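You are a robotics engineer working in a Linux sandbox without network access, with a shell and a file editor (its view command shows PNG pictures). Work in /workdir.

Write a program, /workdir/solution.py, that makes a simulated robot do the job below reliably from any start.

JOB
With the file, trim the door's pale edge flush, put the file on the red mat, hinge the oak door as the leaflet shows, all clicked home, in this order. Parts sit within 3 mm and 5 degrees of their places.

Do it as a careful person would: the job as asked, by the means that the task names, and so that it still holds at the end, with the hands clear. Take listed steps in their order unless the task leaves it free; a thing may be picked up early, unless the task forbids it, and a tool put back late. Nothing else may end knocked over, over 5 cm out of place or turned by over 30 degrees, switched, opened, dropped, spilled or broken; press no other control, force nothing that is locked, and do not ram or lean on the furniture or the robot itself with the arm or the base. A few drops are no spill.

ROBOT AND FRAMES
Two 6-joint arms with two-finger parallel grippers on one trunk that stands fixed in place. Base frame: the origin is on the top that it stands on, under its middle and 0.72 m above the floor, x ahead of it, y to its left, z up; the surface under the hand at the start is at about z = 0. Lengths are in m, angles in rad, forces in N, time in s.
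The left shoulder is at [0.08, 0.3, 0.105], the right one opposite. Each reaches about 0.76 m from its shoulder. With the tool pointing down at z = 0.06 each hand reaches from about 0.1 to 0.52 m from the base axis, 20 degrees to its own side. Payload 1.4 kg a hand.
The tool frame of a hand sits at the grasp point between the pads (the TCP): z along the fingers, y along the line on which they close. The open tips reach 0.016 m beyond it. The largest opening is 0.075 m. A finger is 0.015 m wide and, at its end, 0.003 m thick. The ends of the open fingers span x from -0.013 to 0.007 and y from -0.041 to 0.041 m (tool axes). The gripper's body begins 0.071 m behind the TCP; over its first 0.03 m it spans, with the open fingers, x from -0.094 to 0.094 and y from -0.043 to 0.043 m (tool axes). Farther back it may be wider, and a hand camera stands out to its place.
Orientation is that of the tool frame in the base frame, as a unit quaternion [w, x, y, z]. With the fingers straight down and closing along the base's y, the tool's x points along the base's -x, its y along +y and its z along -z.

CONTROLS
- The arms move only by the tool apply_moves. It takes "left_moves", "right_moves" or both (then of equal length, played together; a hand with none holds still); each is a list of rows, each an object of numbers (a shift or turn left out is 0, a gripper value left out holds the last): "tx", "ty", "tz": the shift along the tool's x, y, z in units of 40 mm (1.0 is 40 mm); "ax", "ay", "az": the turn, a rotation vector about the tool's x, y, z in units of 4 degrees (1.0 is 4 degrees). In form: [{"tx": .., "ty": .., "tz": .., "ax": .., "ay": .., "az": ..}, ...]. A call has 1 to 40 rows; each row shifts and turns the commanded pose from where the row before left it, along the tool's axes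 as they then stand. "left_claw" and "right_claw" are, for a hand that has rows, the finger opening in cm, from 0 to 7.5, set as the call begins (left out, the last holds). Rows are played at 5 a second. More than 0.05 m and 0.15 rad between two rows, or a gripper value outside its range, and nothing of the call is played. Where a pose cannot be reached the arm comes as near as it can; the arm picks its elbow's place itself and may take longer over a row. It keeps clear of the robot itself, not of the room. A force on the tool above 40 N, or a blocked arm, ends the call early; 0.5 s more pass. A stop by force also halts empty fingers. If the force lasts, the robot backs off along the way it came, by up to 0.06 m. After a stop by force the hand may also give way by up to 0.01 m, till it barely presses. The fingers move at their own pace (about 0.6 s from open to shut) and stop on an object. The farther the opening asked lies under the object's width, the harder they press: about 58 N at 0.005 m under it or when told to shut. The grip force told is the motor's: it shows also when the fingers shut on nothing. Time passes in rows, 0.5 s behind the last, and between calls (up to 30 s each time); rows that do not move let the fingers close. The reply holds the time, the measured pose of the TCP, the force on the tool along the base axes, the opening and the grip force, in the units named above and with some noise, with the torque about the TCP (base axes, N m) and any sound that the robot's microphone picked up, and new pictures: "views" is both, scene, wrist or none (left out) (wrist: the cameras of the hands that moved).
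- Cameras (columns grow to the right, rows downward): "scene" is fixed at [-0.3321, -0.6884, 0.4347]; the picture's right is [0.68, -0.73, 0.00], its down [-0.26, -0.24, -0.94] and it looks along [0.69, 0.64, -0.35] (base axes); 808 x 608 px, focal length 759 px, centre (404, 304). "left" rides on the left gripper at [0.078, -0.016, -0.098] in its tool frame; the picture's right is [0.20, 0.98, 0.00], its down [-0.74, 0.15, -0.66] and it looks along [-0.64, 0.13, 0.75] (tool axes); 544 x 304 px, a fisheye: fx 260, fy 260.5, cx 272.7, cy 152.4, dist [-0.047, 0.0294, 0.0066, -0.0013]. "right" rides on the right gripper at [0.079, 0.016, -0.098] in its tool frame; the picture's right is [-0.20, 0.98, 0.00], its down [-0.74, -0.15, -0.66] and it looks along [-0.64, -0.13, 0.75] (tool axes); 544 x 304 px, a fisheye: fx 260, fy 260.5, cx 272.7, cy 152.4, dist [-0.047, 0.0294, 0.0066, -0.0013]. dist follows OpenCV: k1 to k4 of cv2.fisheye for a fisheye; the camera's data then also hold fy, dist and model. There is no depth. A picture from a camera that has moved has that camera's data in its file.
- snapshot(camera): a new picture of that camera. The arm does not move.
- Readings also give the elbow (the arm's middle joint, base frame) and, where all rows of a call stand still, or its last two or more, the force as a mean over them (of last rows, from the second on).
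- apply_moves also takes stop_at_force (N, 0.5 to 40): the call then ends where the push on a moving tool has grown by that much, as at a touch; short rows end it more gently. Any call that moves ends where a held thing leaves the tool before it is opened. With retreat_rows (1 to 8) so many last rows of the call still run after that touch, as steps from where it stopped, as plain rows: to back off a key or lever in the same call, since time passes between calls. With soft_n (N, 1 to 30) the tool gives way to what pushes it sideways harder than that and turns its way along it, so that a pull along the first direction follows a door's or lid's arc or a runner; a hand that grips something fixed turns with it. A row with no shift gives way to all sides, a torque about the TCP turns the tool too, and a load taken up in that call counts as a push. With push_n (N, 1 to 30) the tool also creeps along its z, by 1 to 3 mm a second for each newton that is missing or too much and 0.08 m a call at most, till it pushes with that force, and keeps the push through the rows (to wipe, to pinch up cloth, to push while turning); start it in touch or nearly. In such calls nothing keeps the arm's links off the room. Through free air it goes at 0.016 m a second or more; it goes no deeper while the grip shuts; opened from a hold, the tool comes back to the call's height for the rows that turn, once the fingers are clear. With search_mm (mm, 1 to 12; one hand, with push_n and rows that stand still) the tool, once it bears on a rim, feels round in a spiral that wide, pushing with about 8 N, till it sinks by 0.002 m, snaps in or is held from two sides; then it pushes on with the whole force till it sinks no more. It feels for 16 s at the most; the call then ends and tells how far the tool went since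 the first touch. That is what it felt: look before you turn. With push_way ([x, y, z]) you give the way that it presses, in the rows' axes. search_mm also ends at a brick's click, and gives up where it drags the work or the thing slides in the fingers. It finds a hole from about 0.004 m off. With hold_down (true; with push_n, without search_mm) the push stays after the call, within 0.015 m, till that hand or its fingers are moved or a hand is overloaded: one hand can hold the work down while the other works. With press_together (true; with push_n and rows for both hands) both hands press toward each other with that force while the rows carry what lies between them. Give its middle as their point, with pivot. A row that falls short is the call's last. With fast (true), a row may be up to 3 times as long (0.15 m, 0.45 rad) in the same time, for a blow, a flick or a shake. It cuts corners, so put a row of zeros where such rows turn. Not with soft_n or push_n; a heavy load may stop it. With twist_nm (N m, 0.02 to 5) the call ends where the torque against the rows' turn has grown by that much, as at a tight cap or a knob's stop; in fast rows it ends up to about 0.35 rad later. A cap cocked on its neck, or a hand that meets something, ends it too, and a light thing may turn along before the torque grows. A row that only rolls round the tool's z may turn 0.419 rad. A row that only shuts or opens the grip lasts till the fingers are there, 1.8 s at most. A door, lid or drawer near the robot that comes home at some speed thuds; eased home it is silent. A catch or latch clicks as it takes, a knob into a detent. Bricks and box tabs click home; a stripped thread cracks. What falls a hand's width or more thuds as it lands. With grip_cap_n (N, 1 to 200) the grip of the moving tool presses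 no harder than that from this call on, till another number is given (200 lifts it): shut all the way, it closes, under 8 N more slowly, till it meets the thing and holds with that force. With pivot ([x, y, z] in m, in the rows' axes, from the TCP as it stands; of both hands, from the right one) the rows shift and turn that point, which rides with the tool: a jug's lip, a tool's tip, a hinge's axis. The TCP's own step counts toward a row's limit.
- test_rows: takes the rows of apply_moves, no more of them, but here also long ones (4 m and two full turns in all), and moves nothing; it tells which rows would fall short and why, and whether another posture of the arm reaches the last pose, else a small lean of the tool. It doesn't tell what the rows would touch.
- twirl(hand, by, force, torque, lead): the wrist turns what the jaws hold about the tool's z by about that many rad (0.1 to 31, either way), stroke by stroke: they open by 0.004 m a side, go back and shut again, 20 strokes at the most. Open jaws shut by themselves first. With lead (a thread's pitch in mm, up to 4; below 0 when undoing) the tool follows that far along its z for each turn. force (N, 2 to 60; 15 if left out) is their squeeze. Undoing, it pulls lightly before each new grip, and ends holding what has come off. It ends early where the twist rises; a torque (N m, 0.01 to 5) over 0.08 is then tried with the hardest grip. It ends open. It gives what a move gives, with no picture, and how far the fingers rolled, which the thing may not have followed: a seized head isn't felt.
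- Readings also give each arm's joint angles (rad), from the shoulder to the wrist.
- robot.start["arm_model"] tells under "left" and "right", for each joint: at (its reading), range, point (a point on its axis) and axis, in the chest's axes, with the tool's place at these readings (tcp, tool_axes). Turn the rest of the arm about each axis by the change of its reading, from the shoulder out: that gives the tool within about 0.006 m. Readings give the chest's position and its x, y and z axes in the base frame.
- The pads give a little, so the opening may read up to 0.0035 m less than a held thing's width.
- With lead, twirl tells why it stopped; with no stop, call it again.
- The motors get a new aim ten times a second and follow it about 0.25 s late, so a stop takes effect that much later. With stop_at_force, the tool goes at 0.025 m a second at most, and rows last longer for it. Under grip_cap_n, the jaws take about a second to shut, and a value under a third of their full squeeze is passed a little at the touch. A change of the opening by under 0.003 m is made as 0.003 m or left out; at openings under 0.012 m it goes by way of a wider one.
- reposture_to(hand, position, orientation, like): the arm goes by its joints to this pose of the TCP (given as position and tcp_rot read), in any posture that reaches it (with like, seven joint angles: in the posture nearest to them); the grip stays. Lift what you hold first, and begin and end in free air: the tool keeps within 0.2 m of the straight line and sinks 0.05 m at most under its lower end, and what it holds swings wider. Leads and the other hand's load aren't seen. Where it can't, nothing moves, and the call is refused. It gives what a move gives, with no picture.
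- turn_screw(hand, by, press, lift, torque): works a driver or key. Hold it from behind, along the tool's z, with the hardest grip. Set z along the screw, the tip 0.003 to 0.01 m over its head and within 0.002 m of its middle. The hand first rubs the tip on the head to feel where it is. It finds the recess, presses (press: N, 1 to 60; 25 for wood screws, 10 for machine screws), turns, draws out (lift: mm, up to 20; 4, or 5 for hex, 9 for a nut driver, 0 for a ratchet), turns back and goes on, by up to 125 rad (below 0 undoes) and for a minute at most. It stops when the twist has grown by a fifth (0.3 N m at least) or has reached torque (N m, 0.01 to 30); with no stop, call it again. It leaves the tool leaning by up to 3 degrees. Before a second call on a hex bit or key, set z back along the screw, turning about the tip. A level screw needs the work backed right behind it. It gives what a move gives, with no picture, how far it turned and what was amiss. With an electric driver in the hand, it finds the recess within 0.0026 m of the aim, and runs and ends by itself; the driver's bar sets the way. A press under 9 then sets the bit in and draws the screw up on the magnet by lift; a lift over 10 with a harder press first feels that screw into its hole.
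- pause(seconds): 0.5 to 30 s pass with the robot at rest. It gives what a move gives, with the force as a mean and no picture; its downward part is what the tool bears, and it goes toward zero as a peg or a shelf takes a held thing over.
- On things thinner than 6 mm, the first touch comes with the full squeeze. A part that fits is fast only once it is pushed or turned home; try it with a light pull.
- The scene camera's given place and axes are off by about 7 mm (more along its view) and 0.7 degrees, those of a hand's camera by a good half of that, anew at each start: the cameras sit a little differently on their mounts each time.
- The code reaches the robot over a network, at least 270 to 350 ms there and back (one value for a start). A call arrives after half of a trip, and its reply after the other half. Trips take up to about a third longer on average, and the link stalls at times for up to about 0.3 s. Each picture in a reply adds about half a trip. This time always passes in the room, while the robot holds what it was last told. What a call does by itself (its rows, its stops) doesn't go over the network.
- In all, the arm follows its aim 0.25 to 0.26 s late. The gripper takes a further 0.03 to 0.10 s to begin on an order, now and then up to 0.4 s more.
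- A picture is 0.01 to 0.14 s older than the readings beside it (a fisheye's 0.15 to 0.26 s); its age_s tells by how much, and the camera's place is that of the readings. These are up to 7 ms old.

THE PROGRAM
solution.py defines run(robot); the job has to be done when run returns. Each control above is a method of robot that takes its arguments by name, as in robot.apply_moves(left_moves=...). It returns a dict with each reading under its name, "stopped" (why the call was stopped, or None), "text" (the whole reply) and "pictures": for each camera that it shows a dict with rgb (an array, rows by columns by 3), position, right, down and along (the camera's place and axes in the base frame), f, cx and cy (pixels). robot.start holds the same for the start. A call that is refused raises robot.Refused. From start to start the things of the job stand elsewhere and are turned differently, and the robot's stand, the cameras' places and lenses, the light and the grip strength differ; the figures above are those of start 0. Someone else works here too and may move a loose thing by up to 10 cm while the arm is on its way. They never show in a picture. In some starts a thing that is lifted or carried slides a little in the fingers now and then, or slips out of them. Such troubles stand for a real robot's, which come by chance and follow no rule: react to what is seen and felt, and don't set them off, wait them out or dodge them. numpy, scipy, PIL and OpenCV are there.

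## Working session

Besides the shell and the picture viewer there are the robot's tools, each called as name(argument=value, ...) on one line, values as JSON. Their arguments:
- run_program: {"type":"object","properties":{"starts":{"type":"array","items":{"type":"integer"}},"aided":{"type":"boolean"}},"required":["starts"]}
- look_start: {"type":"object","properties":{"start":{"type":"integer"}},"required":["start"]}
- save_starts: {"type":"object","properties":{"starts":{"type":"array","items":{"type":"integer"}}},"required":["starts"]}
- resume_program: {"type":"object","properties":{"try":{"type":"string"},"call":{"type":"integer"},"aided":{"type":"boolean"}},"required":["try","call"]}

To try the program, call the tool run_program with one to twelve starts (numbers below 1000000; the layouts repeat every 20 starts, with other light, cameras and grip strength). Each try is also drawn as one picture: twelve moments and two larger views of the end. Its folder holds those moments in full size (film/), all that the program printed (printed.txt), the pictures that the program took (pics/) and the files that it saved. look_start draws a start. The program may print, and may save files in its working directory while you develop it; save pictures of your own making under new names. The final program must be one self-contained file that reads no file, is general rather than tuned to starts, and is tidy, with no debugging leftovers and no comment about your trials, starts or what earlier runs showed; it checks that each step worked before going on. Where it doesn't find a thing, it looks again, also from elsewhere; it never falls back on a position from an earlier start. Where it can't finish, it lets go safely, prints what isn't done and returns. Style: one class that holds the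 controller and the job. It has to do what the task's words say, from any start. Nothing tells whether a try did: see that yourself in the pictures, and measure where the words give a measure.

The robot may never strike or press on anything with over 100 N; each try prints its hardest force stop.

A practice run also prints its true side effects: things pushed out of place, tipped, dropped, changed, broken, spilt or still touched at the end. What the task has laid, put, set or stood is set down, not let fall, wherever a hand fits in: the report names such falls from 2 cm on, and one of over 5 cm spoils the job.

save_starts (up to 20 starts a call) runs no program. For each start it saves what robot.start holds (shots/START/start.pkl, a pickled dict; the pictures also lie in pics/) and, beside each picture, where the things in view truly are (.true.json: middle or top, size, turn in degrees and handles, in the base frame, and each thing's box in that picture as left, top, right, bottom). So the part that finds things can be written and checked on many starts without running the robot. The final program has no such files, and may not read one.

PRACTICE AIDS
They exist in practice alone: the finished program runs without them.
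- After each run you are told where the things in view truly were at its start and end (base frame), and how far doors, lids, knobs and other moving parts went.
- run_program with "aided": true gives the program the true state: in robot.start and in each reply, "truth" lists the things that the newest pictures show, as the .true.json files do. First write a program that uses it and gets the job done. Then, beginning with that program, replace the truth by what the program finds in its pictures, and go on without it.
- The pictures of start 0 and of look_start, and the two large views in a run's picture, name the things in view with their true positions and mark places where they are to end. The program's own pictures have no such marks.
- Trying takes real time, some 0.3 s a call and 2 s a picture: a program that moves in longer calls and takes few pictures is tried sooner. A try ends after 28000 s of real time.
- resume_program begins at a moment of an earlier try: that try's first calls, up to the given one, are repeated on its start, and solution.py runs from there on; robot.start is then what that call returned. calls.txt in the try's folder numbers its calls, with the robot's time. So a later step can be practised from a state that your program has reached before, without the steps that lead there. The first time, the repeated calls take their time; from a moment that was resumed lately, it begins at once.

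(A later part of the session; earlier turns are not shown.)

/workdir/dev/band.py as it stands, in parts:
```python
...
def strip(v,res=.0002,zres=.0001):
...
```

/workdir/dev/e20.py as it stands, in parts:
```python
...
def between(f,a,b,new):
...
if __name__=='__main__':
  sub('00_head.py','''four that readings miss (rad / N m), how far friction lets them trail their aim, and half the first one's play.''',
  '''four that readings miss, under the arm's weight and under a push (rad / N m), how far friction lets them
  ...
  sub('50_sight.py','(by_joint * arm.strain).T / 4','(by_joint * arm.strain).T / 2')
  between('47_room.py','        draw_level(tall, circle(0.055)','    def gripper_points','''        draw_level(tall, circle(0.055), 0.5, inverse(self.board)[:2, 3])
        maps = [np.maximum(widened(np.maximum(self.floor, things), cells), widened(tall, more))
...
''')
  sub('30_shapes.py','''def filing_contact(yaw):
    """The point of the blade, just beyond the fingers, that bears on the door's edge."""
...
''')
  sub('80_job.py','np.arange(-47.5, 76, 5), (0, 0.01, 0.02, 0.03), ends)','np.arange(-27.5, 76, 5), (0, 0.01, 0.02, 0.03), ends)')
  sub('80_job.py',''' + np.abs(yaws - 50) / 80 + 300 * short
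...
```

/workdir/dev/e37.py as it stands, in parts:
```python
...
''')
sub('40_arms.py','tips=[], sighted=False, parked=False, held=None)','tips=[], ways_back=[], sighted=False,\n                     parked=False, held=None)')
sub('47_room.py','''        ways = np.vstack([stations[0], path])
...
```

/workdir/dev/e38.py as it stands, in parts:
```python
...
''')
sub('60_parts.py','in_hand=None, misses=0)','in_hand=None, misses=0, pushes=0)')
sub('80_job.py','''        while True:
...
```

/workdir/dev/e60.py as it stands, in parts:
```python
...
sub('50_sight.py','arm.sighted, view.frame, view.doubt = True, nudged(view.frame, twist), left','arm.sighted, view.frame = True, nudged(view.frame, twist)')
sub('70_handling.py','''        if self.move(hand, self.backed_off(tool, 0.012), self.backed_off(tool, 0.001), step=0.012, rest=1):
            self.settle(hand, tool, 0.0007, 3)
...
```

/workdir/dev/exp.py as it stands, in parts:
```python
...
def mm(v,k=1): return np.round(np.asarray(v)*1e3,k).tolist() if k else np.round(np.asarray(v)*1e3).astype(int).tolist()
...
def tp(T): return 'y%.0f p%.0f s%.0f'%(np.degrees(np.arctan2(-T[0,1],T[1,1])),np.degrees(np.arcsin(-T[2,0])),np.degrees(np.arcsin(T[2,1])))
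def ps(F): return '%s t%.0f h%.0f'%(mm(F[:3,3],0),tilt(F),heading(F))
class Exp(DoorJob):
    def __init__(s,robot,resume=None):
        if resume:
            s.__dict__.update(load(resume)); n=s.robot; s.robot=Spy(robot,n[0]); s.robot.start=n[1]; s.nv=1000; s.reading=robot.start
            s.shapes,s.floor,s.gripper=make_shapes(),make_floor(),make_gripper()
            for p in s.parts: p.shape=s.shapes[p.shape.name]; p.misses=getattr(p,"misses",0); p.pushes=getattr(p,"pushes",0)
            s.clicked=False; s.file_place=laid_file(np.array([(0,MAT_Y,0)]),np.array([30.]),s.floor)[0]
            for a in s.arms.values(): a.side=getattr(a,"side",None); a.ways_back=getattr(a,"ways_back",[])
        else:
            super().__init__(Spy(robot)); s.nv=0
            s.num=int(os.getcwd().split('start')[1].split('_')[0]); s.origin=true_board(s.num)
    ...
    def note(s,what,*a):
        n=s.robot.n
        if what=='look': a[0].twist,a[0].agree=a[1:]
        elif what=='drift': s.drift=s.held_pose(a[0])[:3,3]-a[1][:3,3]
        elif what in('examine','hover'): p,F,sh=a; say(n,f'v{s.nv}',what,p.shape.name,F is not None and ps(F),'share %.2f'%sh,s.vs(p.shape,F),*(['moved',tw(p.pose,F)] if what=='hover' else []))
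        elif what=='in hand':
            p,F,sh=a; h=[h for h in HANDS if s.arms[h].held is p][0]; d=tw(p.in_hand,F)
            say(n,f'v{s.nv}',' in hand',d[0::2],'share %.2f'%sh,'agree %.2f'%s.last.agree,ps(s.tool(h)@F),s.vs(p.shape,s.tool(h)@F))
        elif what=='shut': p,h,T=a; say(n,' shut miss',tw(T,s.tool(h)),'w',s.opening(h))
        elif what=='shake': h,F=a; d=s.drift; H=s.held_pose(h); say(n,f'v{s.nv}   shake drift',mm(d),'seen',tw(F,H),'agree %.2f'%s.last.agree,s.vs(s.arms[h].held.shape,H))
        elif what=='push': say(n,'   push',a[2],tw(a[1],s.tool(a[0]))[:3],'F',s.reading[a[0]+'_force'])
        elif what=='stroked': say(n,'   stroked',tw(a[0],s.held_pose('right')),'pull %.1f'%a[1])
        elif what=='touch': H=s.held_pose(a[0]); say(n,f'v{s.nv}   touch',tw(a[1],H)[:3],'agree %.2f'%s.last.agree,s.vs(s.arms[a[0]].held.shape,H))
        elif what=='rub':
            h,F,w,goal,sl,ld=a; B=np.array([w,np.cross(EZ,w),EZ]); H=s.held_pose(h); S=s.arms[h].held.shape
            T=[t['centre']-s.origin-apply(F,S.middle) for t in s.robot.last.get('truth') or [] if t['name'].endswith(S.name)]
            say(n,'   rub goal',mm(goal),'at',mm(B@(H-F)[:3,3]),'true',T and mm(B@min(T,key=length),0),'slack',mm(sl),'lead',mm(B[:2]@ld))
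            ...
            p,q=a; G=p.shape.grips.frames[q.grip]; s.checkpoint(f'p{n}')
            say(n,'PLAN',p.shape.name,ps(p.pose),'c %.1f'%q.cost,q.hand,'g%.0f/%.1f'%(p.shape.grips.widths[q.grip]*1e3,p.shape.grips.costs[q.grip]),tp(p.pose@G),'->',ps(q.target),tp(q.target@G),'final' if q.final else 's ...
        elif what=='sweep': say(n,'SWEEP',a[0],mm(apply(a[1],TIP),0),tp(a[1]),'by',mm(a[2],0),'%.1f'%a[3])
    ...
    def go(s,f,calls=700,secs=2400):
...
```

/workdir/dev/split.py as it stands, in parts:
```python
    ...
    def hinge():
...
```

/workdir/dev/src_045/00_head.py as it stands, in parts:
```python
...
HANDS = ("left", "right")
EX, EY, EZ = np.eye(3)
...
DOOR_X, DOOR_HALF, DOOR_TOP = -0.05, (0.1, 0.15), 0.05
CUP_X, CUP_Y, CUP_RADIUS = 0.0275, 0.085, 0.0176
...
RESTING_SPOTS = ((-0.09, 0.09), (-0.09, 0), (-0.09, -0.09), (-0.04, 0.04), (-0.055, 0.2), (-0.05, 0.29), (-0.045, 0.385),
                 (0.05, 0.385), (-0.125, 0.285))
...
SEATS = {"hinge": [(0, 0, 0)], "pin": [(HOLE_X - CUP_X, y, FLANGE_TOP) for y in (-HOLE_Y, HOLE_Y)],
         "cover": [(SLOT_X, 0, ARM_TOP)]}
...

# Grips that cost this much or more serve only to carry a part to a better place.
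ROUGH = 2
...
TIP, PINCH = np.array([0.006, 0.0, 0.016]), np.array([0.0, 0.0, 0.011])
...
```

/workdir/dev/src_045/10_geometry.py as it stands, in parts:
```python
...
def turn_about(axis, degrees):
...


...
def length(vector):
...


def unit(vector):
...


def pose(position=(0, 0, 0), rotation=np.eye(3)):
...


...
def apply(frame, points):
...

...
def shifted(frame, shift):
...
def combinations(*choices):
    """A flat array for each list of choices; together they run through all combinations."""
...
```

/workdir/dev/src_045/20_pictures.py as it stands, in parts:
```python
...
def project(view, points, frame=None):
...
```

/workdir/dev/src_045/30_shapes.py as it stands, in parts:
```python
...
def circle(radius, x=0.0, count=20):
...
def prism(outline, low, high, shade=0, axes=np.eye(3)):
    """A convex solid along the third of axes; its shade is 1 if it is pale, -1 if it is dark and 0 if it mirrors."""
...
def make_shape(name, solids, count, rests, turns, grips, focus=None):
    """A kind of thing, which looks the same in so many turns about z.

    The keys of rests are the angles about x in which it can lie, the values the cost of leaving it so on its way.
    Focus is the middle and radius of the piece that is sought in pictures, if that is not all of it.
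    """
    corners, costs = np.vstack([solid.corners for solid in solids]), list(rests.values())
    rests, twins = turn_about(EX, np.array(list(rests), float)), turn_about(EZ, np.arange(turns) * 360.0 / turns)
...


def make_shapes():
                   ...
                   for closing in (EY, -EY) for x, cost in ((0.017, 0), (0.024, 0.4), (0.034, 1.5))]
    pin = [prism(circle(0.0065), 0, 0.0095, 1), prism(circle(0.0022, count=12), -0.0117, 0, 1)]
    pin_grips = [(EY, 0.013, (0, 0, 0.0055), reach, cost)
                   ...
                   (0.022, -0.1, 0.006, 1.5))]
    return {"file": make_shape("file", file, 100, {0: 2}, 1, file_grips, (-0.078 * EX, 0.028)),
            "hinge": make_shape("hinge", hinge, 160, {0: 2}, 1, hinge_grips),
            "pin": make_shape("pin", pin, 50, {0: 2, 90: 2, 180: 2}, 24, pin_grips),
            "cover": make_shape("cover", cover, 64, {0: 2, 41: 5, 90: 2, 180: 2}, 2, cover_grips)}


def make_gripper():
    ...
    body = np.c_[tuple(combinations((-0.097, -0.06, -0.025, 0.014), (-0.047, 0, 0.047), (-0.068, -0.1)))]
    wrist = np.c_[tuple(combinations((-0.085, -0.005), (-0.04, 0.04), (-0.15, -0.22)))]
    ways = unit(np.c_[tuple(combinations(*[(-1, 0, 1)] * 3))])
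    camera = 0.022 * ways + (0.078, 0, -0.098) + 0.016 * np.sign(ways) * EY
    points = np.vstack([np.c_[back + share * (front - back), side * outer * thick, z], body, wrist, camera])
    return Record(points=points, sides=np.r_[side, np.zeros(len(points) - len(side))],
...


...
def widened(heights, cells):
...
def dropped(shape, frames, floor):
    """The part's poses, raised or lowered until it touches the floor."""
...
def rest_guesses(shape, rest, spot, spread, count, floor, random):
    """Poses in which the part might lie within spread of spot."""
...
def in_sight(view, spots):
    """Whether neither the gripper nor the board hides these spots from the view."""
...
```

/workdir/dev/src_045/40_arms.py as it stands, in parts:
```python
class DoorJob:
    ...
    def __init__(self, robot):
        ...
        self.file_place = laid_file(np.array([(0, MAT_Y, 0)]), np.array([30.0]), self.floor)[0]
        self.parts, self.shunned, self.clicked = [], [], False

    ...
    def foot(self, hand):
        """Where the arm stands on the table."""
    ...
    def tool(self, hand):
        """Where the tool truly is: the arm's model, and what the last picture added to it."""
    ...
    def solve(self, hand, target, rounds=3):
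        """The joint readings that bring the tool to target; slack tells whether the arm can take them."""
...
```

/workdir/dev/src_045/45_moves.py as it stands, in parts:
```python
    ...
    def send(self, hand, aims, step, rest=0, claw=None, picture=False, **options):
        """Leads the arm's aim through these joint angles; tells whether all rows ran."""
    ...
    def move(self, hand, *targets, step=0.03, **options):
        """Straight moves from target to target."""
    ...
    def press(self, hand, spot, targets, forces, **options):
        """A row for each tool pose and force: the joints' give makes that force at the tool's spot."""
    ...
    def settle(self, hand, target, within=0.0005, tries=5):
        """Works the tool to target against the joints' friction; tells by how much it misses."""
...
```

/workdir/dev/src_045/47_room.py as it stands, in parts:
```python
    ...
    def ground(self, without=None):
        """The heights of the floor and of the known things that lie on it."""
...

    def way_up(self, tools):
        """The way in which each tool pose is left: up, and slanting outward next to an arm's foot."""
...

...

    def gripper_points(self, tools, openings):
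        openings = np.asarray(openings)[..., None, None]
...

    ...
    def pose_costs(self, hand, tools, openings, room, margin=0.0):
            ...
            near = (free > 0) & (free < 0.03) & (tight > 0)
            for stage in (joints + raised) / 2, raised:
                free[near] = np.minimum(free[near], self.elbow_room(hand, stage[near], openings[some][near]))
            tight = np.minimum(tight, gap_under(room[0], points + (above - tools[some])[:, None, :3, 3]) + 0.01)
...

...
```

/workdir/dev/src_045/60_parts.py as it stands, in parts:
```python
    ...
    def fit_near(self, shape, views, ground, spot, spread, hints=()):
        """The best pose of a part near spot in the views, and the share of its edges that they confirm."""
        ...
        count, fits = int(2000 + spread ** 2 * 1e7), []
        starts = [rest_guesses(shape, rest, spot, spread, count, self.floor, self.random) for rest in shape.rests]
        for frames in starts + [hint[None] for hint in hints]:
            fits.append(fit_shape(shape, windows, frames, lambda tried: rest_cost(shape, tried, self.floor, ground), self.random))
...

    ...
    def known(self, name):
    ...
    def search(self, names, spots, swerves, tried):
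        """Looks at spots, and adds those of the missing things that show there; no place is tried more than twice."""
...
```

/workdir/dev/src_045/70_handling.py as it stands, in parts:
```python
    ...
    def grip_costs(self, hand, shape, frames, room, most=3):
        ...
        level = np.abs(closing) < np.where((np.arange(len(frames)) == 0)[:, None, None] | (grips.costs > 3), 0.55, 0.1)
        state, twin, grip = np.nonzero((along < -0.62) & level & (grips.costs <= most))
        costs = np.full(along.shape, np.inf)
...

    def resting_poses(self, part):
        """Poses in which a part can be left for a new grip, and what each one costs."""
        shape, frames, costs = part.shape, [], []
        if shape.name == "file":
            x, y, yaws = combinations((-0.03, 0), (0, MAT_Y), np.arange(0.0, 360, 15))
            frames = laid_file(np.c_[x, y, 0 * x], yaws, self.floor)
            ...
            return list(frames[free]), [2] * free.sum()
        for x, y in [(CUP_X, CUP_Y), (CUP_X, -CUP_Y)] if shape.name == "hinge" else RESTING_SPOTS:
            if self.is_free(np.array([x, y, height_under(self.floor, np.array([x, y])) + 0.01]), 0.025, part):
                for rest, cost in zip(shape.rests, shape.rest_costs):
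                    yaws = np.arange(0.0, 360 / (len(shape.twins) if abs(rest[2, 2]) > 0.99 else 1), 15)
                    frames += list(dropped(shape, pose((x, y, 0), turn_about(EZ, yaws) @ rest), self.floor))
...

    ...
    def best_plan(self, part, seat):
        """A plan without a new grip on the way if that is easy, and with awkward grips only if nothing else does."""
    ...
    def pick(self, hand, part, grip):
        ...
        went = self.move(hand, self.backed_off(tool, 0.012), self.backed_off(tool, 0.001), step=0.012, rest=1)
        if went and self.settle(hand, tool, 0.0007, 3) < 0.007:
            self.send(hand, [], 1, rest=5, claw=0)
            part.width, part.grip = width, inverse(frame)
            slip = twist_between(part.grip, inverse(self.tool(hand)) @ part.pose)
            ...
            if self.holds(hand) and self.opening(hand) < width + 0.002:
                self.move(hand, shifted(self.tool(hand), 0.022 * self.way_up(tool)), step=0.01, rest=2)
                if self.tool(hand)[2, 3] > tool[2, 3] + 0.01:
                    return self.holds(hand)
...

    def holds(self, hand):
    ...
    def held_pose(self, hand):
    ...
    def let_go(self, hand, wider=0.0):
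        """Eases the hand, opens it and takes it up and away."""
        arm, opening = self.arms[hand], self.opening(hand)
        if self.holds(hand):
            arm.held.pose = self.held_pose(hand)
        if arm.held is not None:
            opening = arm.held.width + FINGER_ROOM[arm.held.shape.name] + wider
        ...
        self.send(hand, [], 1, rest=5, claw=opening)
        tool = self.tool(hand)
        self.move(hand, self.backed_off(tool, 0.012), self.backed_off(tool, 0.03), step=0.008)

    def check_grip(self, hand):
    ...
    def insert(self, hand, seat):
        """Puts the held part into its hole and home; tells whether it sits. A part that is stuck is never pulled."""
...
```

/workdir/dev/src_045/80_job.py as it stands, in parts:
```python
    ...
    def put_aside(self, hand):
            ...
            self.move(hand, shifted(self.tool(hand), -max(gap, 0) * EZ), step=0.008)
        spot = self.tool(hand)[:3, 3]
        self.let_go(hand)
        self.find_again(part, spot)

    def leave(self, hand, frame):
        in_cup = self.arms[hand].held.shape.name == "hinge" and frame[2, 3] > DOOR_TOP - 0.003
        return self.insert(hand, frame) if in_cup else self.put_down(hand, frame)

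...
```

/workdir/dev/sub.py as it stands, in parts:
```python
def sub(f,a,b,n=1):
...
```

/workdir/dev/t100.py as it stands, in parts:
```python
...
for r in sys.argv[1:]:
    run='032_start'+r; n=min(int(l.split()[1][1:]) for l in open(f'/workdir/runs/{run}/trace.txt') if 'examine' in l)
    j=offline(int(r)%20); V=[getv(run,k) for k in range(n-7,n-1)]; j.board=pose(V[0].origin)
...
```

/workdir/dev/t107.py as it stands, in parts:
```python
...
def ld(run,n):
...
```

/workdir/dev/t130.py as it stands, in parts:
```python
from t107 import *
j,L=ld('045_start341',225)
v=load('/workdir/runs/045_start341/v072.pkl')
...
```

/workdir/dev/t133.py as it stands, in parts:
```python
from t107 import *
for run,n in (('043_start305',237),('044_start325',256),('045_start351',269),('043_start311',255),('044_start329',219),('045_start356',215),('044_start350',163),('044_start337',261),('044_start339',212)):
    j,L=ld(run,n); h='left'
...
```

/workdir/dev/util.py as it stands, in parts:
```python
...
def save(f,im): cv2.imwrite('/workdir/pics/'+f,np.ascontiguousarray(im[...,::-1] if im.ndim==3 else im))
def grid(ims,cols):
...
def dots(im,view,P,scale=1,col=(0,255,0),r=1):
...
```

```bash
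cd /workdir/dev
cat > e62.py <<'E'
from e20 import *
between('47_room.py','    def way_up','    def gripper_points','''    def way_up(self, tools, distance):
        """The way on which each tool pose is left by that distance: up, and next to an arm's foot then slanting outward."""
        offsets = (tools[..., None, :3, 3] - [self.foot(hand) for hand in HANDS]) * (1, 1, 0)
        offsets[..., 1] -= np.clip(offsets[..., 1], -0.075, 0.075)
        slants = np.clip((0.085 - length(offsets)) / 0.03, 0, 1) * np.clip((distance - 0.01) / 0.02, 0, 1)
        return EZ + (unit(offsets) * slants[..., None]).sum(-2)

    def backed_off(self, tools, distance):
        """The tool poses taken that far away, as nearly on their way up as the planes of the fingers allow."""
        way, closing = self.way_up(tools, distance), tools[..., :3, 1]
        return shifted(tools, distance * unit(way - (way * closing).sum(-1, keepdims=True) * closing))

''')
sub('47_room.py','''            for stage in (joints + raised) / 2, raised:
''','''            for stage in self.solve(hand, self.backed_off(tools[some], 0.012), 0), raised:
''')
sub('70_handling.py','''        if went and self.settle(hand, tool, 0.0007, 3) < 0.007:
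            self.send(hand, [], 1, rest=5, claw=0)
''','''        miss = self.settle(hand, tool, 0.0007, 3) if went else np.inf
        if miss < 0.007:
            if miss > 0.0025:
                self.press(hand, TIP, self.tool(hand), -3 * EZ, rest=2)
            self.send(hand, [], 1, rest=5, claw=0)
''')
sub('70_handling.py','''                self.move(hand, shifted(self.tool(hand), 0.022 * self.way_up(tool)), step=0.01, rest=2)
''','''                lifts = [distance * self.way_up(tool, distance) for distance in (0.012, 0.024)]
                self.move(hand, *shifted(self.tool(hand), np.array(lifts)), step=0.012, rest=2)
''')
sub('30_shapes.py','''    wrist = np.c_[''','''    rim = np.c_[tuple(combinations((-0.097, -0.08), (-0.047, -0.031, -0.016, 0.016, 0.031, 0.047), (-0.068,)))]
    wrist = np.c_[''')
sub('30_shapes.py','z], body, wrist, camera])','z], body, rim, wrist, camera])')
# the hinge on its back
sub('30_shapes.py','''    pin = [prism(circle(0.0065)''','''    hinge_grips += [(closing, 0.036, (0, 0, -0.004), (0.004, 0), 3.5) for closing in (EX, -EX)]
    pin = [prism(circle(0.0065)''')
sub('30_shapes.py','''    return {"file": make_shape("file", file, 100, {0: 2}, 1, file_grips, (-0.078 * EX, 0.028)),
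            "hinge": make_shape("hinge", hinge, 160, {0: 2}, 1, hinge_grips),
''','''    hinge = make_shape("hinge", hinge, 160, {0: 2, 180: np.inf}, 1, hinge_grips)
    hinge.grips.costs[(hinge.grips.widths > 0.03) != (hinge.grips.frames[:, 2, 2] > 0)] = np.inf
    return {"file": make_shape("file", file, 100, {0: 2}, 1, file_grips, (-0.078 * EX, 0.028)),
            "hinge": hinge,
''')
sub('70_handling.py','''        for x, y in [(CUP_X, CUP_Y), (CUP_X, -CUP_Y)] if shape.name == "hinge" else RESTING_SPOTS:
''','''        if shape.name == "hinge" and part.pose[2, 2] < 0:
            y, yaws, tilts = combinations((-0.08, 0, 0.08), np.arange(0.0, 360, 10), (-TIPPED, TIPPED))
            frames = pose(np.c_[0 * y - 0.08, y, 0 * y], turn_about(EZ, yaws) @ turn_about(EX, tilts))
            return list(dropped(shape, frames, self.floor)), [0] * len(frames)
        for x, y in [(CUP_X, CUP_Y), (CUP_X, -CUP_Y)] if shape.name == "hinge" else RESTING_SPOTS:
''')
sub('70_handling.py','''        """Poses in which a part can be left for a new grip, and what each one costs."""''','''        """Poses in which a part can be left for a new grip, and what each one costs.

        A hinge that lies on its back is set down on edge, leaning so that it sinks upright.
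        """''')
sub('70_handling.py','(along < -0.62) & level','(along < np.where(grips.costs > 3, -0.42, -0.62)) & level')
sub('00_head.py','''# Grips that cost this much''','''# The tilt (degrees) from which a hinge on edge sinks upright.
TIPPED = 66.0

# Grips that cost this much''')
sub('80_job.py','''frame[2, 3] > DOOR_TOP - 0.003
''','''frame[2, 3] > DOOR_TOP - 0.003 and frame[2, 2] > 0.9
''')
E
python e62.py; sh build.sh; cat > t134.py <<'E'
from t107 import *
import glob,time
run='045_start346'
j,L=ld(run,194)
shape=j.shapes['hinge']; spot=np.array([.393,.240,.035])-j.origin
for p in j.parts: print(p.shape.name,ps(p.pose))
vs=[]
for n in range(54,160):
    v=lv(run,n,j); u=project(v,spot)
    if length(v.frame[:3,3]-spot)<.3 and in_sight(v,spot[None]).all(): vs.append((n,v))
print([n for n,v in vs])
for n,v in vs[:8]:
    t=time.time(); F,sh=j.fit_near(shape,[v],widened(j.ground(),2),spot+[.01,-.01,0],.028)
    print(n,ps(F),round(sh,2),mm(apply(F,shape.middle)-spot),'%.1f'%(time.time()-t))
F,sh=j.fit_near(shape,[v for n,v in vs[:3]],widened(j.ground(),2),spot,.01); print(ps(F),sh)
im=[]
for n,v in vs[:3]:
    I=big(v,1.5); dots(I,v,apply(F,np.vstack([s.points for s in shape.solids])),1.5,r=.6); im.append(I[::-1,::-1])
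save('a.png',grid(im,2))
part=Record(shape=shape,pose=F,sharp=True,trusted=False,in_hole=False,seated=False,in_hand=None,misses=0,pushes=0); j.parts.append(part)
for T in (72,66,60,55):
    import job; job.TIPPED=float(T); t=time.time()
    q=j.best_plan(part,pose((CUP_X,CUP_Y,DOOR_TOP))); G=shape.grips.frames[q.grip]
    print(T,q.cost,q.hand,tp(F@G),ps(q.target),tp(q.target@G),q.final,time.time()-t)
E
OMP_NUM_THREADS=1 python -W ignore t134.py
```

```text
file [-3, -301, 29] t2 h30
hinge [-119, 335, 18] t0 h-0
pin [0, 299, 18] t0 h-150
pin [0, 344, 17] t0 h-156
pin [0, 210, 18] t0 h-2
cover [74, 285, 19] t0 h-180
cover [74, 235, 19] t0 h-180
pin [0, 254, 17] t0 h-120
[55, 56, 59, 66, 68, 71, 72, 82, 91, 95, 105, 107, 114, 119, 121, 124, 125, 135, 144, 148, 158]
55 [-1, 214, 39] t180 h-13 0.17 [-0.2, -1.8, -1.9] 1.0
56 [-1, 215, 39] t180 h-14 0.21 [-0.5, -0.7, -1.4] 0.9
59 [0, 215, 40] t180 h-13 0.15 [0.2, -0.1, -1.0] 0.9
66 [-2, 215, 40] t180 h-13 0.11 [-1.3, -0.5, -0.5] 0.9
68 [0, 215, 39] t180 h-14 0.27 [0.1, -1.4, -1.3] 0.9
71 [1, 214, 38] t180 h-14 0.15 [1.2, -1.7, -3.0] 1.0
72 [-1, 214, 39] t180 h-13 0.08 [-0.8, -1.3, -1.1] 1.1
82 [-3, 214, 41] t180 h-13 0.14 [-1.9, -1.3, 0.3] 1.0
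[-2, 214, 40] t180 h-14 0.1684990192272447
72 7.044170922573727 left y76 p-44 s-0 [-80, -80, 80] t72 h-120 y-30 p64 s0 False 0.5440545082092285
66 inf left y166 p-0 s0 [-2, 214, 40] t180 h-14 y166 p-0 s0 False 0.7526073455810547
60 inf left y166 p-0 s0 [-2, 214, 40] t180 h-14 y166 p-0 s0 False 0.7201328277587891
55 inf left y166 p-0 s0 [-2, 214, 40] t180 h-14 y166 p-0 s0 False 0.6674952507019043
```

```bash
cd /workdir/dev; cat > e63.py <<'E'
from e20 import *
sub('00_head.py','''# The tilt (degrees) from which a hinge on edge sinks upright.
TIPPED = 66.0

''','')
sub('30_shapes.py','{0: 2, 180: np.inf}, 1, hinge_grips)','{0: 2, 90: np.inf, 180: np.inf, 270: np.inf}, 1, hinge_grips)')
sub('30_shapes.py','''the values the cost of leaving it so on its way.
''','''the values the cost of leaving it so on its way;
    that is infinite where only a fall leaves it so.
''')
sub('30_shapes.py','np.vstack([solid.corners for solid in solids]), list(rests.values())','np.vstack([solid.corners for solid in solids]), np.array(list(rests.values()))')
sub('40_arms.py','self.parts, self.shunned, self.clicked = [], [], False','self.parts, self.shunned, self.clicked, self.fallen = [], [], False, False')
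sub('60_parts.py','''        starts = [rest_guesses(shape, rest, spot, spread, count, self.floor, self.random) for rest in shape.rests]
''','''        rests = shape.rests[np.isfinite(shape.rest_costs) | self.fallen]
        starts = [rest_guesses(shape, rest, spot, spread, count, self.floor, self.random) for rest in rests]
''')
between('70_handling.py','        if shape.name == "hinge" and part.pose[2, 2] < 0:','            frames = pose(np.c_[0 * y - 0.08','''        if shape.name == "hinge" and part.pose[2, 2] < 0.4:
            tilt = np.interp(part.pose[2, 2], (-1, -0.7), (72, 50))
            y, yaws, tilts = combinations((-0.08, 0, 0.08), np.arange(0.0, 360, 10), (-tilt, tilt))
''')
sub('70_handling.py','A hinge that lies on its back is set','A hinge that lies on its back or side is set')
sub('70_handling.py','''                for rest, cost in zip(shape.rests, shape.rest_costs):
''','''                for rest, cost in zip(shape.rests[np.isfinite(shape.rest_costs)], shape.rest_costs):
''')
sub('80_job.py','''        spot = self.tool(hand)[:3, 3]
        self.let_go(hand)
        self.find_again''','''        spot, self.fallen = self.tool(hand)[:3, 3], True
        self.let_go(hand)
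        self.find_again''')
sub('70_handling.py','''        """Eases the hand, opens it and takes it up and away."""
        arm, opening = self.arms[hand], self.opening(hand)
        if self.holds(hand):
            arm.held.pose = self.held_pose(hand)
''','''        """Eases the hand, opens it and takes it up and away; a hinge on edge first gets room to sink."""
        arm, opening, back = self.arms[hand], self.opening(hand), 0.0
        if self.holds(hand):
            arm.held.pose = self.held_pose(hand)
            back = 0.04 * (arm.held.shape.name == "hinge" and arm.held.width > 0.03)
''')
sub('70_handling.py','''        tool = self.tool(hand)
        self.move(hand, self.backed_off(tool, 0.012), self.backed_off(tool, 0.03), step=0.008)
''','''        tool = self.tool(hand) @ pose(-back * EZ)
        if back:
            self.move(hand, tool, step=0.004)
        self.move(hand, self.backed_off(tool, 0.012), self.backed_off(tool, 0.03), step=0.008)
''')
E
python e63.py; sh build.sh
python - <<'E'
s=open('exp.py').read()
s=s.replace("s.clicked=False; s.file_place","s.clicked=False; s.fallen=getattr(s,'fallen',False); s.file_place")
open('exp.py','w').write(s)
E
cat > res.py <<'E'
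import sys, os; sys.path.insert(0,'/workdir/dev')
from exp import *
def run(robot):
    j=Exp(robot,resume=RES); j.fallen=FALLEN; j.go(j.hinge_door,CALLS,2400)
E
(cat res.py; echo "RES='/workdir/runs/045_start346/ck_p194.pkl'; FALLEN=True; CALLS=110") > ../solution.py
cat > t135.py <<'E'
from t107 import *
import time
for run,n in (('045_start341',225),('044_start329',213),('045_start356',209),('043_start305',231),('044_start325',250),('044_start350',157),('044_start337',255),('045_start344',331),('044_start350',261),('037_start215',203)):
    j,L=ld(run,n+1)
    tr=[l for l in open(f'/workdir/runs/{run}/trace.txt') if ' PLAN ' in l and int(l.split()[0])<=n+1][-1]
    kind=tr.split()[2]; xyz=np.array(eval(tr[tr.index('['):tr.index(']')+1]))/1e3
    j.reading=L[int(tr.split()[0])][3]
    part=min(j.known(kind),key=lambda p:length(p.pose[:3,3]-xyz))
    seats=[pose(np.add((CUP_X, y, DOOR_TOP), o)) for y in (-CUP_Y,CUP_Y) for o in SEATS[kind]]
    seat=[s for s in seats if not any(p.seated and length(p.pose[:3,3]-s[:3,3])<.005 for p in j.known(kind))][0]
    t=time.time(); q=j.best_plan(part,seat); G=part.shape.grips.frames[q.grip]
    print(run,tr.strip()[:150]); print('      now','c %.1f'%q.cost,q.hand,'g%.0f/%.1f'%(part.shape.grips.widths[q.grip]*1e3,part.shape.grips.costs[q.grip]),tp(part.pose@q.twin@G),'->',ps(q.target),tp(q.target@G),'%.1f s'%(time.time()-t))
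E
OMP_NUM_THREADS=1 python -W ignore t135.py
```

```text
045_start341 225 PLAN pin [-185, 249, 11] t0 h-0 c 10.8 left g15/4.1 y-0 p6 s16 -> [-55, 200, 30] t0 h-45 y-45 p6 s16 stage
      now c 10.8 left g15/4.1 y-0 p6 s16 -> [-55, 200, 30] t0 h-45 y-45 p6 s16 26.2 s
044_start329 213 PLAN pin [-186, 223, 11] t0 h6 c 1.9 left g13/0.4 y6 p0 s-0 -> [18, 109, 53] t0 h-45 y-45 p0 s0 final
      now c 1.9 left g13/0.4 y6 p0 s-0 -> [18, 109, 53] t0 h-45 y-45 p0 s0 0.2 s
045_start356 209 PLAN pin [-182, 376, 12] t0 h-6 c 2.8 left g13/0.4 y-6 p-4 s0 -> [18, 61, 53] t0 h-105 y-105 p-4 s0 final
      now c 2.8 left g13/0.4 y-6 p-4 s0 -> [18, 61, 53] t0 h-105 y-105 p-4 s0 0.2 s
043_start305 230 PLAN pin [-125, 286, 25] t90 h136 c 2.9 left g13/0.4 y136 p-46 s0 -> [18, 109, 53] t0 h-15 y-15 p44 s0 final
      now c 2.9 left g13/0.4 y136 p-46 s0 -> [18, 109, 53] t0 h-15 y-15 p44 s0 0.2 s
044_start325 249 PLAN pin [-124, 285, 25] t90 h136 c 2.9 left g13/0.4 y136 p-46 s0 -> [18, 109, 53] t0 h-15 y-15 p44 s0 final
      now c 2.9 left g13/0.4 y136 p-46 s0 -> [18, 109, 53] t0 h-15 y-15 p44 s0 0.2 s
044_start350 157 PLAN hinge [-54, 448, 16] t22 h-71 c 6.7 left g15/0.0 y-70 p-28 s-22 -> [28, 85, 50] t0 h-105 y-105 p-28 s0 stage
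      now c 6.7 left g15/0.0 y-70 p-28 s-22 -> [28, 85, 50] t0 h-105 y-105 p-28 s0 0.3 s
044_start337 255 PLAN cover [-186, 307, 6] t41 h90 c 7.1 left g37/3.5 y-0 p-17 s-0 -> [-90, 0, 56] t0 h30 y-60 p24 s0 stage
      now c 7.1 left g37/3.5 y-0 p-17 s-0 -> [-90, 0, 56] t0 h30 y-60 p24 s0 19.7 s
045_start344 331 PLAN pin [-232, 223, 6] t90 h108 c 8.5 left g13/0.4 y18 p-6 s15 -> [-45, 385, 24] t90 h75 y120 p-6 s-0 stage
      now c 8.5 left g13/0.4 y18 p-6 s15 -> [-45, 385, 24] t90 h75 y120 p-6 s-0 2.3 s
044_start350 261 PLAN pin [-192, 218, 7] t90 h173 c 12.0 left g15/4.8 y-39 p0 s0 -> [-45, 385, 24] t90 h-0 y13 p-0 s0 stage
      now c 12.0 left g15/4.8 y-39 p0 s0 -> [-45, 385, 24] t90 h-0 y13 p-0 s0 20.2 s
037_start215 202 PLAN pin [-243, 365, 6] t90 h-92 c 9.6 left g13/0.4 y-2 p-6 s-15 -> [-90, 90, 57] t90 h180 y-135 p-6 s-0 stage
      now c 9.7 left g13/0.4 y-2 p-6 s-15 -> [-90, 90, 57] t90 h180 y-135 p-6 s-0 2.4 s
```

```bash
cd /workdir/dev; grep -n "FINGER\b" src/*.py | cut -c1-200; cat > t136.py <<'E'
from t107 import *
import glob,re
# all picks with steep negative pitch: finger-root gap by candidate points against contact force
out=[]
for d in sorted(glob.glob('/workdir/runs/0[34]*_start*')):
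    if int(d.split('/')[-1][:3])<36 or not os.path.exists(d+'/trace.txt'): continue
    lines=open(d+'/trace.txt').read().split('\n'); pl=''
    for l in lines:
        if ' PLAN ' in l: pl=l
        m=re.search(r'^(\d+)  shut miss (\[.*\]) w (.*)',l)
        if m and pl:
            p=int(re.search(r' p(-?\d+) ',pl)[1])
            if p<=-34: print(d.split('/')[-1],m[1],pl.split('PLAN')[1].split('->')[0],m[2],m[3])
E
OMP_NUM_THREADS=1 python -W ignore t136.py | cut -c1-170
```

```text
src/00_head.py:76:FINGER = ((0.016, -0.003, 0.006, 0.003), (-0.005, -0.02, 0.006, 0.008), (-0.043, -0.054, 0.006, 0.027),
src/30_shapes.py:140:    table = np.array(FINGER)[::-1].T
src/50_sight.py:30:                        for z, back, front, thick in FINGER]
036_start212 295  pin [-46, 384, 25] t90 h104 c 3.0 left g13/0.4 y104 p-46 s0  [-0.4, -0.9, 0.3, -0.4, 0.2, 0.0] 0.0114
036_start216 237  pin [-50, 389, 25] t90 h107 c 3.1 left g13/0.4 y107 p-46 s0  [0.1, 0.4, 0.0, 0.2, -0.3, -0.1] 0.0112
036_start216 330  cover [-45, 384, 27] t90 h-151 c 7.1 left g37/2.0 y119 p-46 s0  [0.1, 0.2, -0.1, 0.1, 0.0, 0.1] 0.0369
036_start218 261  pin [-46, 385, 25] t90 h-74 c 3.0 left g13/0.4 y106 p-46 s0  [-1.6, -1.3, 0.2, -0.2, 0.2, -0.0] 0.0115
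036_start234 285  pin [-123, 285, 28] t180 h-24 c 8.4 left g13/0.4 y-144 p-44 s0  [1.2, -0.0, 2.3, 0.5, -0.5, -0.4] 0.0113
036_start234 301  pin [-92, -91, 56] t90 h-76 c 3.2 right g13/0.4 y-76 p-46 s-0  [-1.7, 0.7, 1.8, 0.7, 0.3, -0.0] 0.0122
036_start239 181  pin [-77, 439, 11] t0 h25 c 2.7 left g13/0.4 y100 p-36 s-0  [-0.5, -0.6, 0.0, -0.1, 0.1, 0.0] 0.0114
037_start240 266  pin [-89, 91, 60] t180 h-14 c 8.6 right g13/0.4 y166 p-44 s0  [1.6, -0.8, 2.4, -0.2, -0.7, -0.0] 0.0116
037_start244 314  pin [-52, 385, 25] t90 h120 c 2.9 left g13/0.4 y120 p-46 s0  [-0.1, -0.2, -0.3, -0.1, 0.2, 0.2] 0.0113
037_start248 275  pin [-46, 384, 25] t90 h-75 c 2.9 left g13/0.4 y105 p-46 s0  [-0.1, 0.1, -0.1, -0.4, 0.3, -0.3] 0.0113
037_start251 253  pin [-124, 284, 25] t90 h-137 c 2.9 left g13/0.4 y-136 p-46 s-0  [0.1, 1.2, 6.0, 1.1, -0.4, -0.3] 0.0113
037_start253 306  pin [-87, 89, 60] t180 h-8 c 8.8 right g13/0.4 y172 p-44 s0  [1.0, -0.4, 2.4, -0.1, -0.6, -0.0] 0.0114
037_start253 322  pin [-89, 90, 57] t90 h-119 c 2.9 left g13/0.4 y61 p-46 s0  [-1.3, -0.7, 0.9, -0.4, 0.1, -0.2] 0.0114
037_start74 228  pin [-94, 439, 11] t0 h96 c 2.7 left g13/0.4 y96 p-36 s-0  [0.2, 0.3, 0.2, 0.1, -0.1, -0.0] 0.0115
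037_start74 273  pin [-45, 386, 26] t90 h-90 c 3.1 left g13/0.4 y90 p-46 s0  [-0.4, -0.3, 0.1, -0.1, 0.4, 0.4] 0.0115
037_start74 317  pin [-124, 285, 28] t180 h43 c 8.7 left g13/0.4 y-137 p-44 s-0  [1.8, -1.3, 6.0, 0.2, -1.1, -0.4] 0.0115
037_start74 333  pin [-91, -90, 56] t90 h105 c 3.2 right g13/0.4 y-75 p-46 s-0  [-0.4, 1.2, 1.7, 0.7, 0.2, -0.2] 0.0115
043_start300 272  pin [-89, 90, 60] t180 h-13 c 8.8 right g13/0.4 y167 p-44 s0  [2.2, 0.4, 3.4, -0.1, -1.3, 0.5] 0.0114
043_start304 306  pin [-45, 388, 25] t90 h-87 c 3.7 left g13/0.4 y93 p-42 s0  [-1.4, -1.9, 0.4, -0.4, 0.4, 0.2] 0.0114
043_start305 237  pin [-125, 286, 25] t90 h136 c 2.9 left g13/0.4 y136 p-46 s0  [1.3, 0.9, 3.3, -0.5, -0.8, 0.1] 0.0112
043_start311 255  pin [-125, 282, 25] t90 h43 c 2.9 left g13/0.4 y-137 p-46 s-0  [1.2, -0.5, 1.9, 0.5, -0.4, -0.5] 0.0112
043_start313 274  pin [-44, 387, 24] t90 h106 c 2.9 left g13/0.4 y106 p-46 s0  [0.7, -0.9, 1.5, -0.1, -0.3, 0.1] 0.0113
043_start318 228  pin [-45, 385, 25] t90 h-75 c 3.0 left g13/0.4 y105 p-46 s0  [-0.7, -1.1, 0.5, -0.4, 0.1, 0.0] 0.0115
044_start320 280  pin [-88, 89, 60] t180 h-19 c 8.9 right g13/0.4 y161 p-40 s0  [0.5, -0.1, 3.2, -0.1, -0.7, 0.2] 0.0113
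044_start325 256  pin [-124, 285, 25] t90 h136 c 2.9 left g13/0.4 y136 p-46 s0  [1.2, 0.5, 4.3, -0.6, -0.3, 0.2] 0.0111
044_start328 259  pin [-47, 388, 25] t90 h-77 c 2.9 left g13/0.4 y106 p-46 s0  [-0.1, -0.2, 0.2, -0.3, 0.0, 0.0] 0.0114
044_start334 242  pin [-45, 384, 25] t90 h89 c 3.1 left g13/0.4 y89 p-46 s0  [1.2, 0.3, 0.7, 0.2, -0.3, 0.1] 0.0113
045_start340 310  pin [-43, 385, 28] t180 h-59 c 8.6 left g13/0.4 y121 p-44 s-0  [0.5, -1.3, 1.7, -0.3, -0.3, -0.3] 0.0114
045_start344 350  pin [-47, 385, 25] t90 h121 c 2.9 left g13/0.4 y121 p-46 s0  [0.0, -0.3, -0.0, -0.1, -0.0, 0.3] 0.0112
045_start351 269  pin [-126, 284, 26] t90 h44 c 2.9 left g13/0.4 y-136 p-46 s-0  [1.3, -0.2, 1.4, 0.1, -0.7, -0.5] 0.0112
045_start353 266  pin [-47, 385, 26] t90 h-74 c 2.9 left g13/0.4 y106 p-46 s0  [-0.7, -0.9, 0.1, -0.1, 0.0, -0.2] 0.0113
045_start355 217  pin [-90, -89, 57] t90 h120 c 3.0 right g13/0.4 y-61 p-46 s-0  [1.1, 0.6, 0.8, 0.1, -0.1, -0.1] 0.0115
045_start356 245  pin [-47, 385, 25] t90 h120 c 2.9 left g13/0.4 y120 p-46 s0  [0.5, 0.0, -0.0, -0.2, -0.2, 0.1] 0.0114
045_start356 292  cover [-45, 384, 27] t90 h-150 c 7.0 left g37/2.0 y120 p-46 s0  [0.7, 1.8, 1.6, 0.1, 0.3, 0.1] 0.0368
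045_start356 342  cover [-90, -91, 58] t90 h29 c 6.9 right g37/2.0 y-61 p-46 s-0  [-0.4, 1.2, 3.1, 0.7, 0.1, -0.0] 0.0366
045_start358 227  pin [-47, 385, 26] t90 h107 c 2.9 left g13/0.4 y107 p-46 s0  [-0.6, -1.2, 0.1, -0.4, 0.6, -0.1] 0.0114
```

```bash
cd /workdir/dev; cat > e64.py <<'E'
from e20 import *
sub('30_shapes.py','''    rim = np.c_[tuple(combinations((-0.097, -0.08), (-0.047, -0.031, -0.016, 0.016, 0.031, 0.047), (-0.068,)))]
''','''    roots = np.c_[tuple(combinations((-0.08,), np.linspace(-0.042, 0.042, 7), (-0.052,)))]
''')
sub('30_shapes.py','body, rim, wrist','body, roots, wrist')
E
python e64.py; sh build.sh; cat > t135.py <<'E'
from t107 import *
import time,sys
for a in sys.argv[1:]:
    run,n=a.split(':'); n=int(n)
    j,L=ld(run,n)
    tr=[l for l in open(f'/workdir/runs/{run}/trace.txt') if ' PLAN ' in l and int(l.split()[0])<=n][-1]
    kind=tr.split()[2]; xyz=np.array(eval(tr[tr.index('['):tr.index(']')+1]))/1e3
    j.reading=L[int(tr.split()[0])][3]
    part=min(j.known(kind),key=lambda p:length(p.pose[:3,3]-xyz))
    seats=[pose(np.add((CUP_X, y, DOOR_TOP), o)) for y in (-CUP_Y,CUP_Y) for o in SEATS[kind]]
    seat=[s for s in seats if not any(p.seated and length(p.pose[:3,3]-s[:3,3])<.005 for p in j.known(kind))][0]
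    t=time.time(); q=j.best_plan(part,seat); G=part.shape.grips.frames[q.grip]
    print(run,tr.strip()[:150]); print('      now','c %.1f'%q.cost,q.hand,'g%.0f/%.1f'%(part.shape.grips.widths[q.grip]*1e3,part.shape.grips.costs[q.grip]),tp(part.pose@q.twin@G),'->',ps(q.target),tp(q.target@G),'%.1f s'%(time.time()-t))
E
OMP_NUM_THREADS=1 python -W ignore t135.py 043_start305:232 043_start305:225 045_start351:265 045_start351:255 036_start234:283 045_start356:290 045_start356:340 045_start356:243 045_start355:215 036_start239:179 045_start340:308 045_start340:298 044_start320:278
```

```text
043_start305 230 PLAN pin [-125, 286, 25] t90 h136 c 2.9 left g13/0.4 y136 p-46 s0 -> [18, 109, 53] t0 h-15 y-15 p44 s0 final
      now c 3.3 left g13/0.4 y-44 p42 s-0 -> [18, 109, 53] t0 h90 y90 p-48 s0 0.2 s
043_start305 218 PLAN pin [-223, 155, 6] t90 h-98 c 9.0 left g22/2.0 y-98 p-4 s0 -> [-125, 285, 24] t90 h45 y45 p-4 s0 stage
      now c 9.1 left g22/2.0 y-98 p-4 s0 -> [-90, 90, 57] t90 h-15 y-15 p11 s0 2.0 s
045_start351 263 PLAN pin [-126, 284, 26] t90 h44 c 2.9 left g13/0.4 y-136 p-46 s-0 -> [18, 109, 53] t0 h-45 y-45 p44 s0 final
      now c 3.1 right g13/0.4 y44 p50 s0 -> [18, 109, 53] t0 h150 y150 p-40 s0 0.2 s
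045_start351 247 PLAN pin [-229, 297, 7] t90 h2 c 5.9 left g13/0.0 y2 p-22 s0 -> [-125, 285, 24] t90 h180 y-135 p-22 s-0 stage
      now c 6.0 left g13/0.0 y2 p-22 s0 -> [-45, 385, 24] t90 h60 y105 p-22 s-0 2.5 s
036_start234 279 PLAN pin [-123, 285, 28] t180 h-24 c 8.4 left g13/0.4 y-144 p-44 s0 -> [-90, -90, 57] t90 h-120 y-75 p46 s-0 stage
      now c 8.4 left g13/0.4 y-144 p-44 s0 -> [-90, -90, 57] t90 h-120 y-75 p46 s-0 2.7 s
045_start356 286 PLAN cover [-45, 384, 27] t90 h-150 c 7.0 left g37/2.0 y120 p-46 s0 -> [-90, -90, 56] t0 h45 y-45 p44 s0 stage
      now c 7.0 left g37/2.0 y120 p-46 s0 -> [-90, -90, 56] t0 h45 y-45 p44 s0 3.7 s
045_start356 335 PLAN cover [-90, -91, 58] t90 h29 c 6.9 right g37/2.0 y-61 p-46 s-0 -> [-90, 90, 56] t0 h150 y60 p44 s0 stage
      now c 6.9 right g37/2.0 y-61 p-46 s-0 -> [-90, 90, 56] t0 h150 y60 p44 s0 3.6 s
045_start356 241 PLAN pin [-47, 385, 25] t90 h120 c 2.9 left g13/0.4 y120 p-46 s0 -> [18, 109, 53] t0 h-30 y-30 p44 s0 final
      now c 2.9 left g13/0.4 y120 p-46 s0 -> [18, 109, 53] t0 h-30 y-30 p44 s0 0.2 s
045_start355 210 PLAN pin [-90, -89, 57] t90 h120 c 3.0 right g13/0.4 y-61 p-46 s-0 -> [18, 61, 53] t0 h60 y60 p44 s0 final
      now c 3.0 right g13/0.4 y-61 p-46 s-0 -> [18, 61, 53] t0 h60 y60 p44 s0 0.2 s
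036_start239 174 PLAN pin [-77, 439, 11] t0 h25 c 2.7 left g13/0.4 y100 p-36 s-0 -> [18, -61, 53] t0 h60 y60 p-36 s0 final
      now c 2.7 left g13/0.4 y100 p-36 s-0 -> [18, -61, 53] t0 h60 y60 p-36 s0 0.2 s
045_start340 304 PLAN pin [-43, 385, 28] t180 h-59 c 8.6 left g13/0.4 y121 p-44 s-0 -> [-90, -90, 57] t90 h-105 y-60 p46 s-0 stage
      now c 8.6 left g13/0.4 y121 p-44 s-0 -> [-90, -90, 57] t90 h-105 y-60 p46 s-0 3.0 s
045_start340 290 PLAN pin [-25, 463, 9] t180 h-155 c 11.8 left g13/0.4 y25 p0 s0 -> [-45, 385, 27] t180 h-165 y15 p-0 s-0 stage
      now c 11.8 left g13/0.4 y25 p0 s0 -> [-45, 385, 27] t180 h-165 y15 p-0 s-0 25.7 s
044_start320 273 PLAN pin [-88, 89, 60] t180 h-19 c 8.9 right g13/0.4 y161 p-40 s0 -> [-90, -90, 57] t90 h30 y75 p50 s-0 stage
      now c 8.9 right g13/0.4 y161 p-40 s0 -> [-90, -90, 57] t90 h30 y75 p50 s-0 2.7 s
```

resume_program(try="045_start346", call=194, aided=true)

```text
start 346: the program ran to its end; ended at 1359 s after 110 calls; force stops 0; side effects: hd board is still touched; hd pin3 is still touched; picture: runs/046_start346/film.png
truly, at the start (base frame, m): file middle [0.369, -0.275, 0.028], turned 30.0 degrees; small oak door middle [0.319, 0.03, 0.041], turned -90.0 degrees; red mat top [0.369, -0.275, 0.021], turned -90.0 degrees; cup hinge middle [0.275, 0.265, 0.023], turned -90.0 degrees; cup hinge middle [0.275, 0.365, 0.023], turned -90.0 degrees; expanding pin middle [0.369, 0.24, 0.017], turned -90.0 degrees; expanding pin middle [0.369, 0.285, 0.017], turned -90.0 degrees; arm cover middle [0.444, 0.265, 0.019], turned -90.0 degrees; expanding pin middle [0.369, 0.33, 0.017], turned -90.0 degrees; expanding pin middle [0.369, 0.375, 0.017], turned -90.0 degrees; arm cover middle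 [0.444, 0.315, 0.019], turned -90.0 degrees; press leaflet middle [0.644, 0.255, 0.133], turned -90.0 degrees; hinge leaflet middle [0.644, -0.195, 0.133], turned -90.0 degrees; door job board middle [0.369, 0.03, 0.021], turned -90.0 degrees
truly, at the end (base frame, m): file middle [0.369, -0.273, 0.028], turned 30.0 degrees; small oak door middle [0.319, 0.03, 0.041], turned -90.0 degrees; red mat top [0.369, -0.275, 0.021], turned -90.0 degrees; cup hinge middle [0.422, 0.116, 0.056], turned -90.0 degrees; cup hinge middle [0.422, -0.054, 0.056], turned -90.0 degrees; expanding pin middle [0.387, -0.03, 0.052], turned -136.0 degrees; arm cover middle [0.444, 0.265, 0.019], turned -90.0 degrees; expanding pin middle [0.387, -0.078, 0.052], turned -150.0 degrees; expanding pin middle [0.369, 0.375, 0.017], turned -90.0 degrees; arm cover middle [0.444, 0.315, 0.019], turned -90.0 degrees; press leaflet middle [0.644, 0.255, 0.133], turned -90.0 degrees; door job board middle [0.369, 0.03, 0.021], turned -90.0 degrees; hinge leaflet middle [0.644, -0.195, 0.133], turned -90.0 degrees
CAPPED
 end call 304 real 442 wait 382 cpu 62
```

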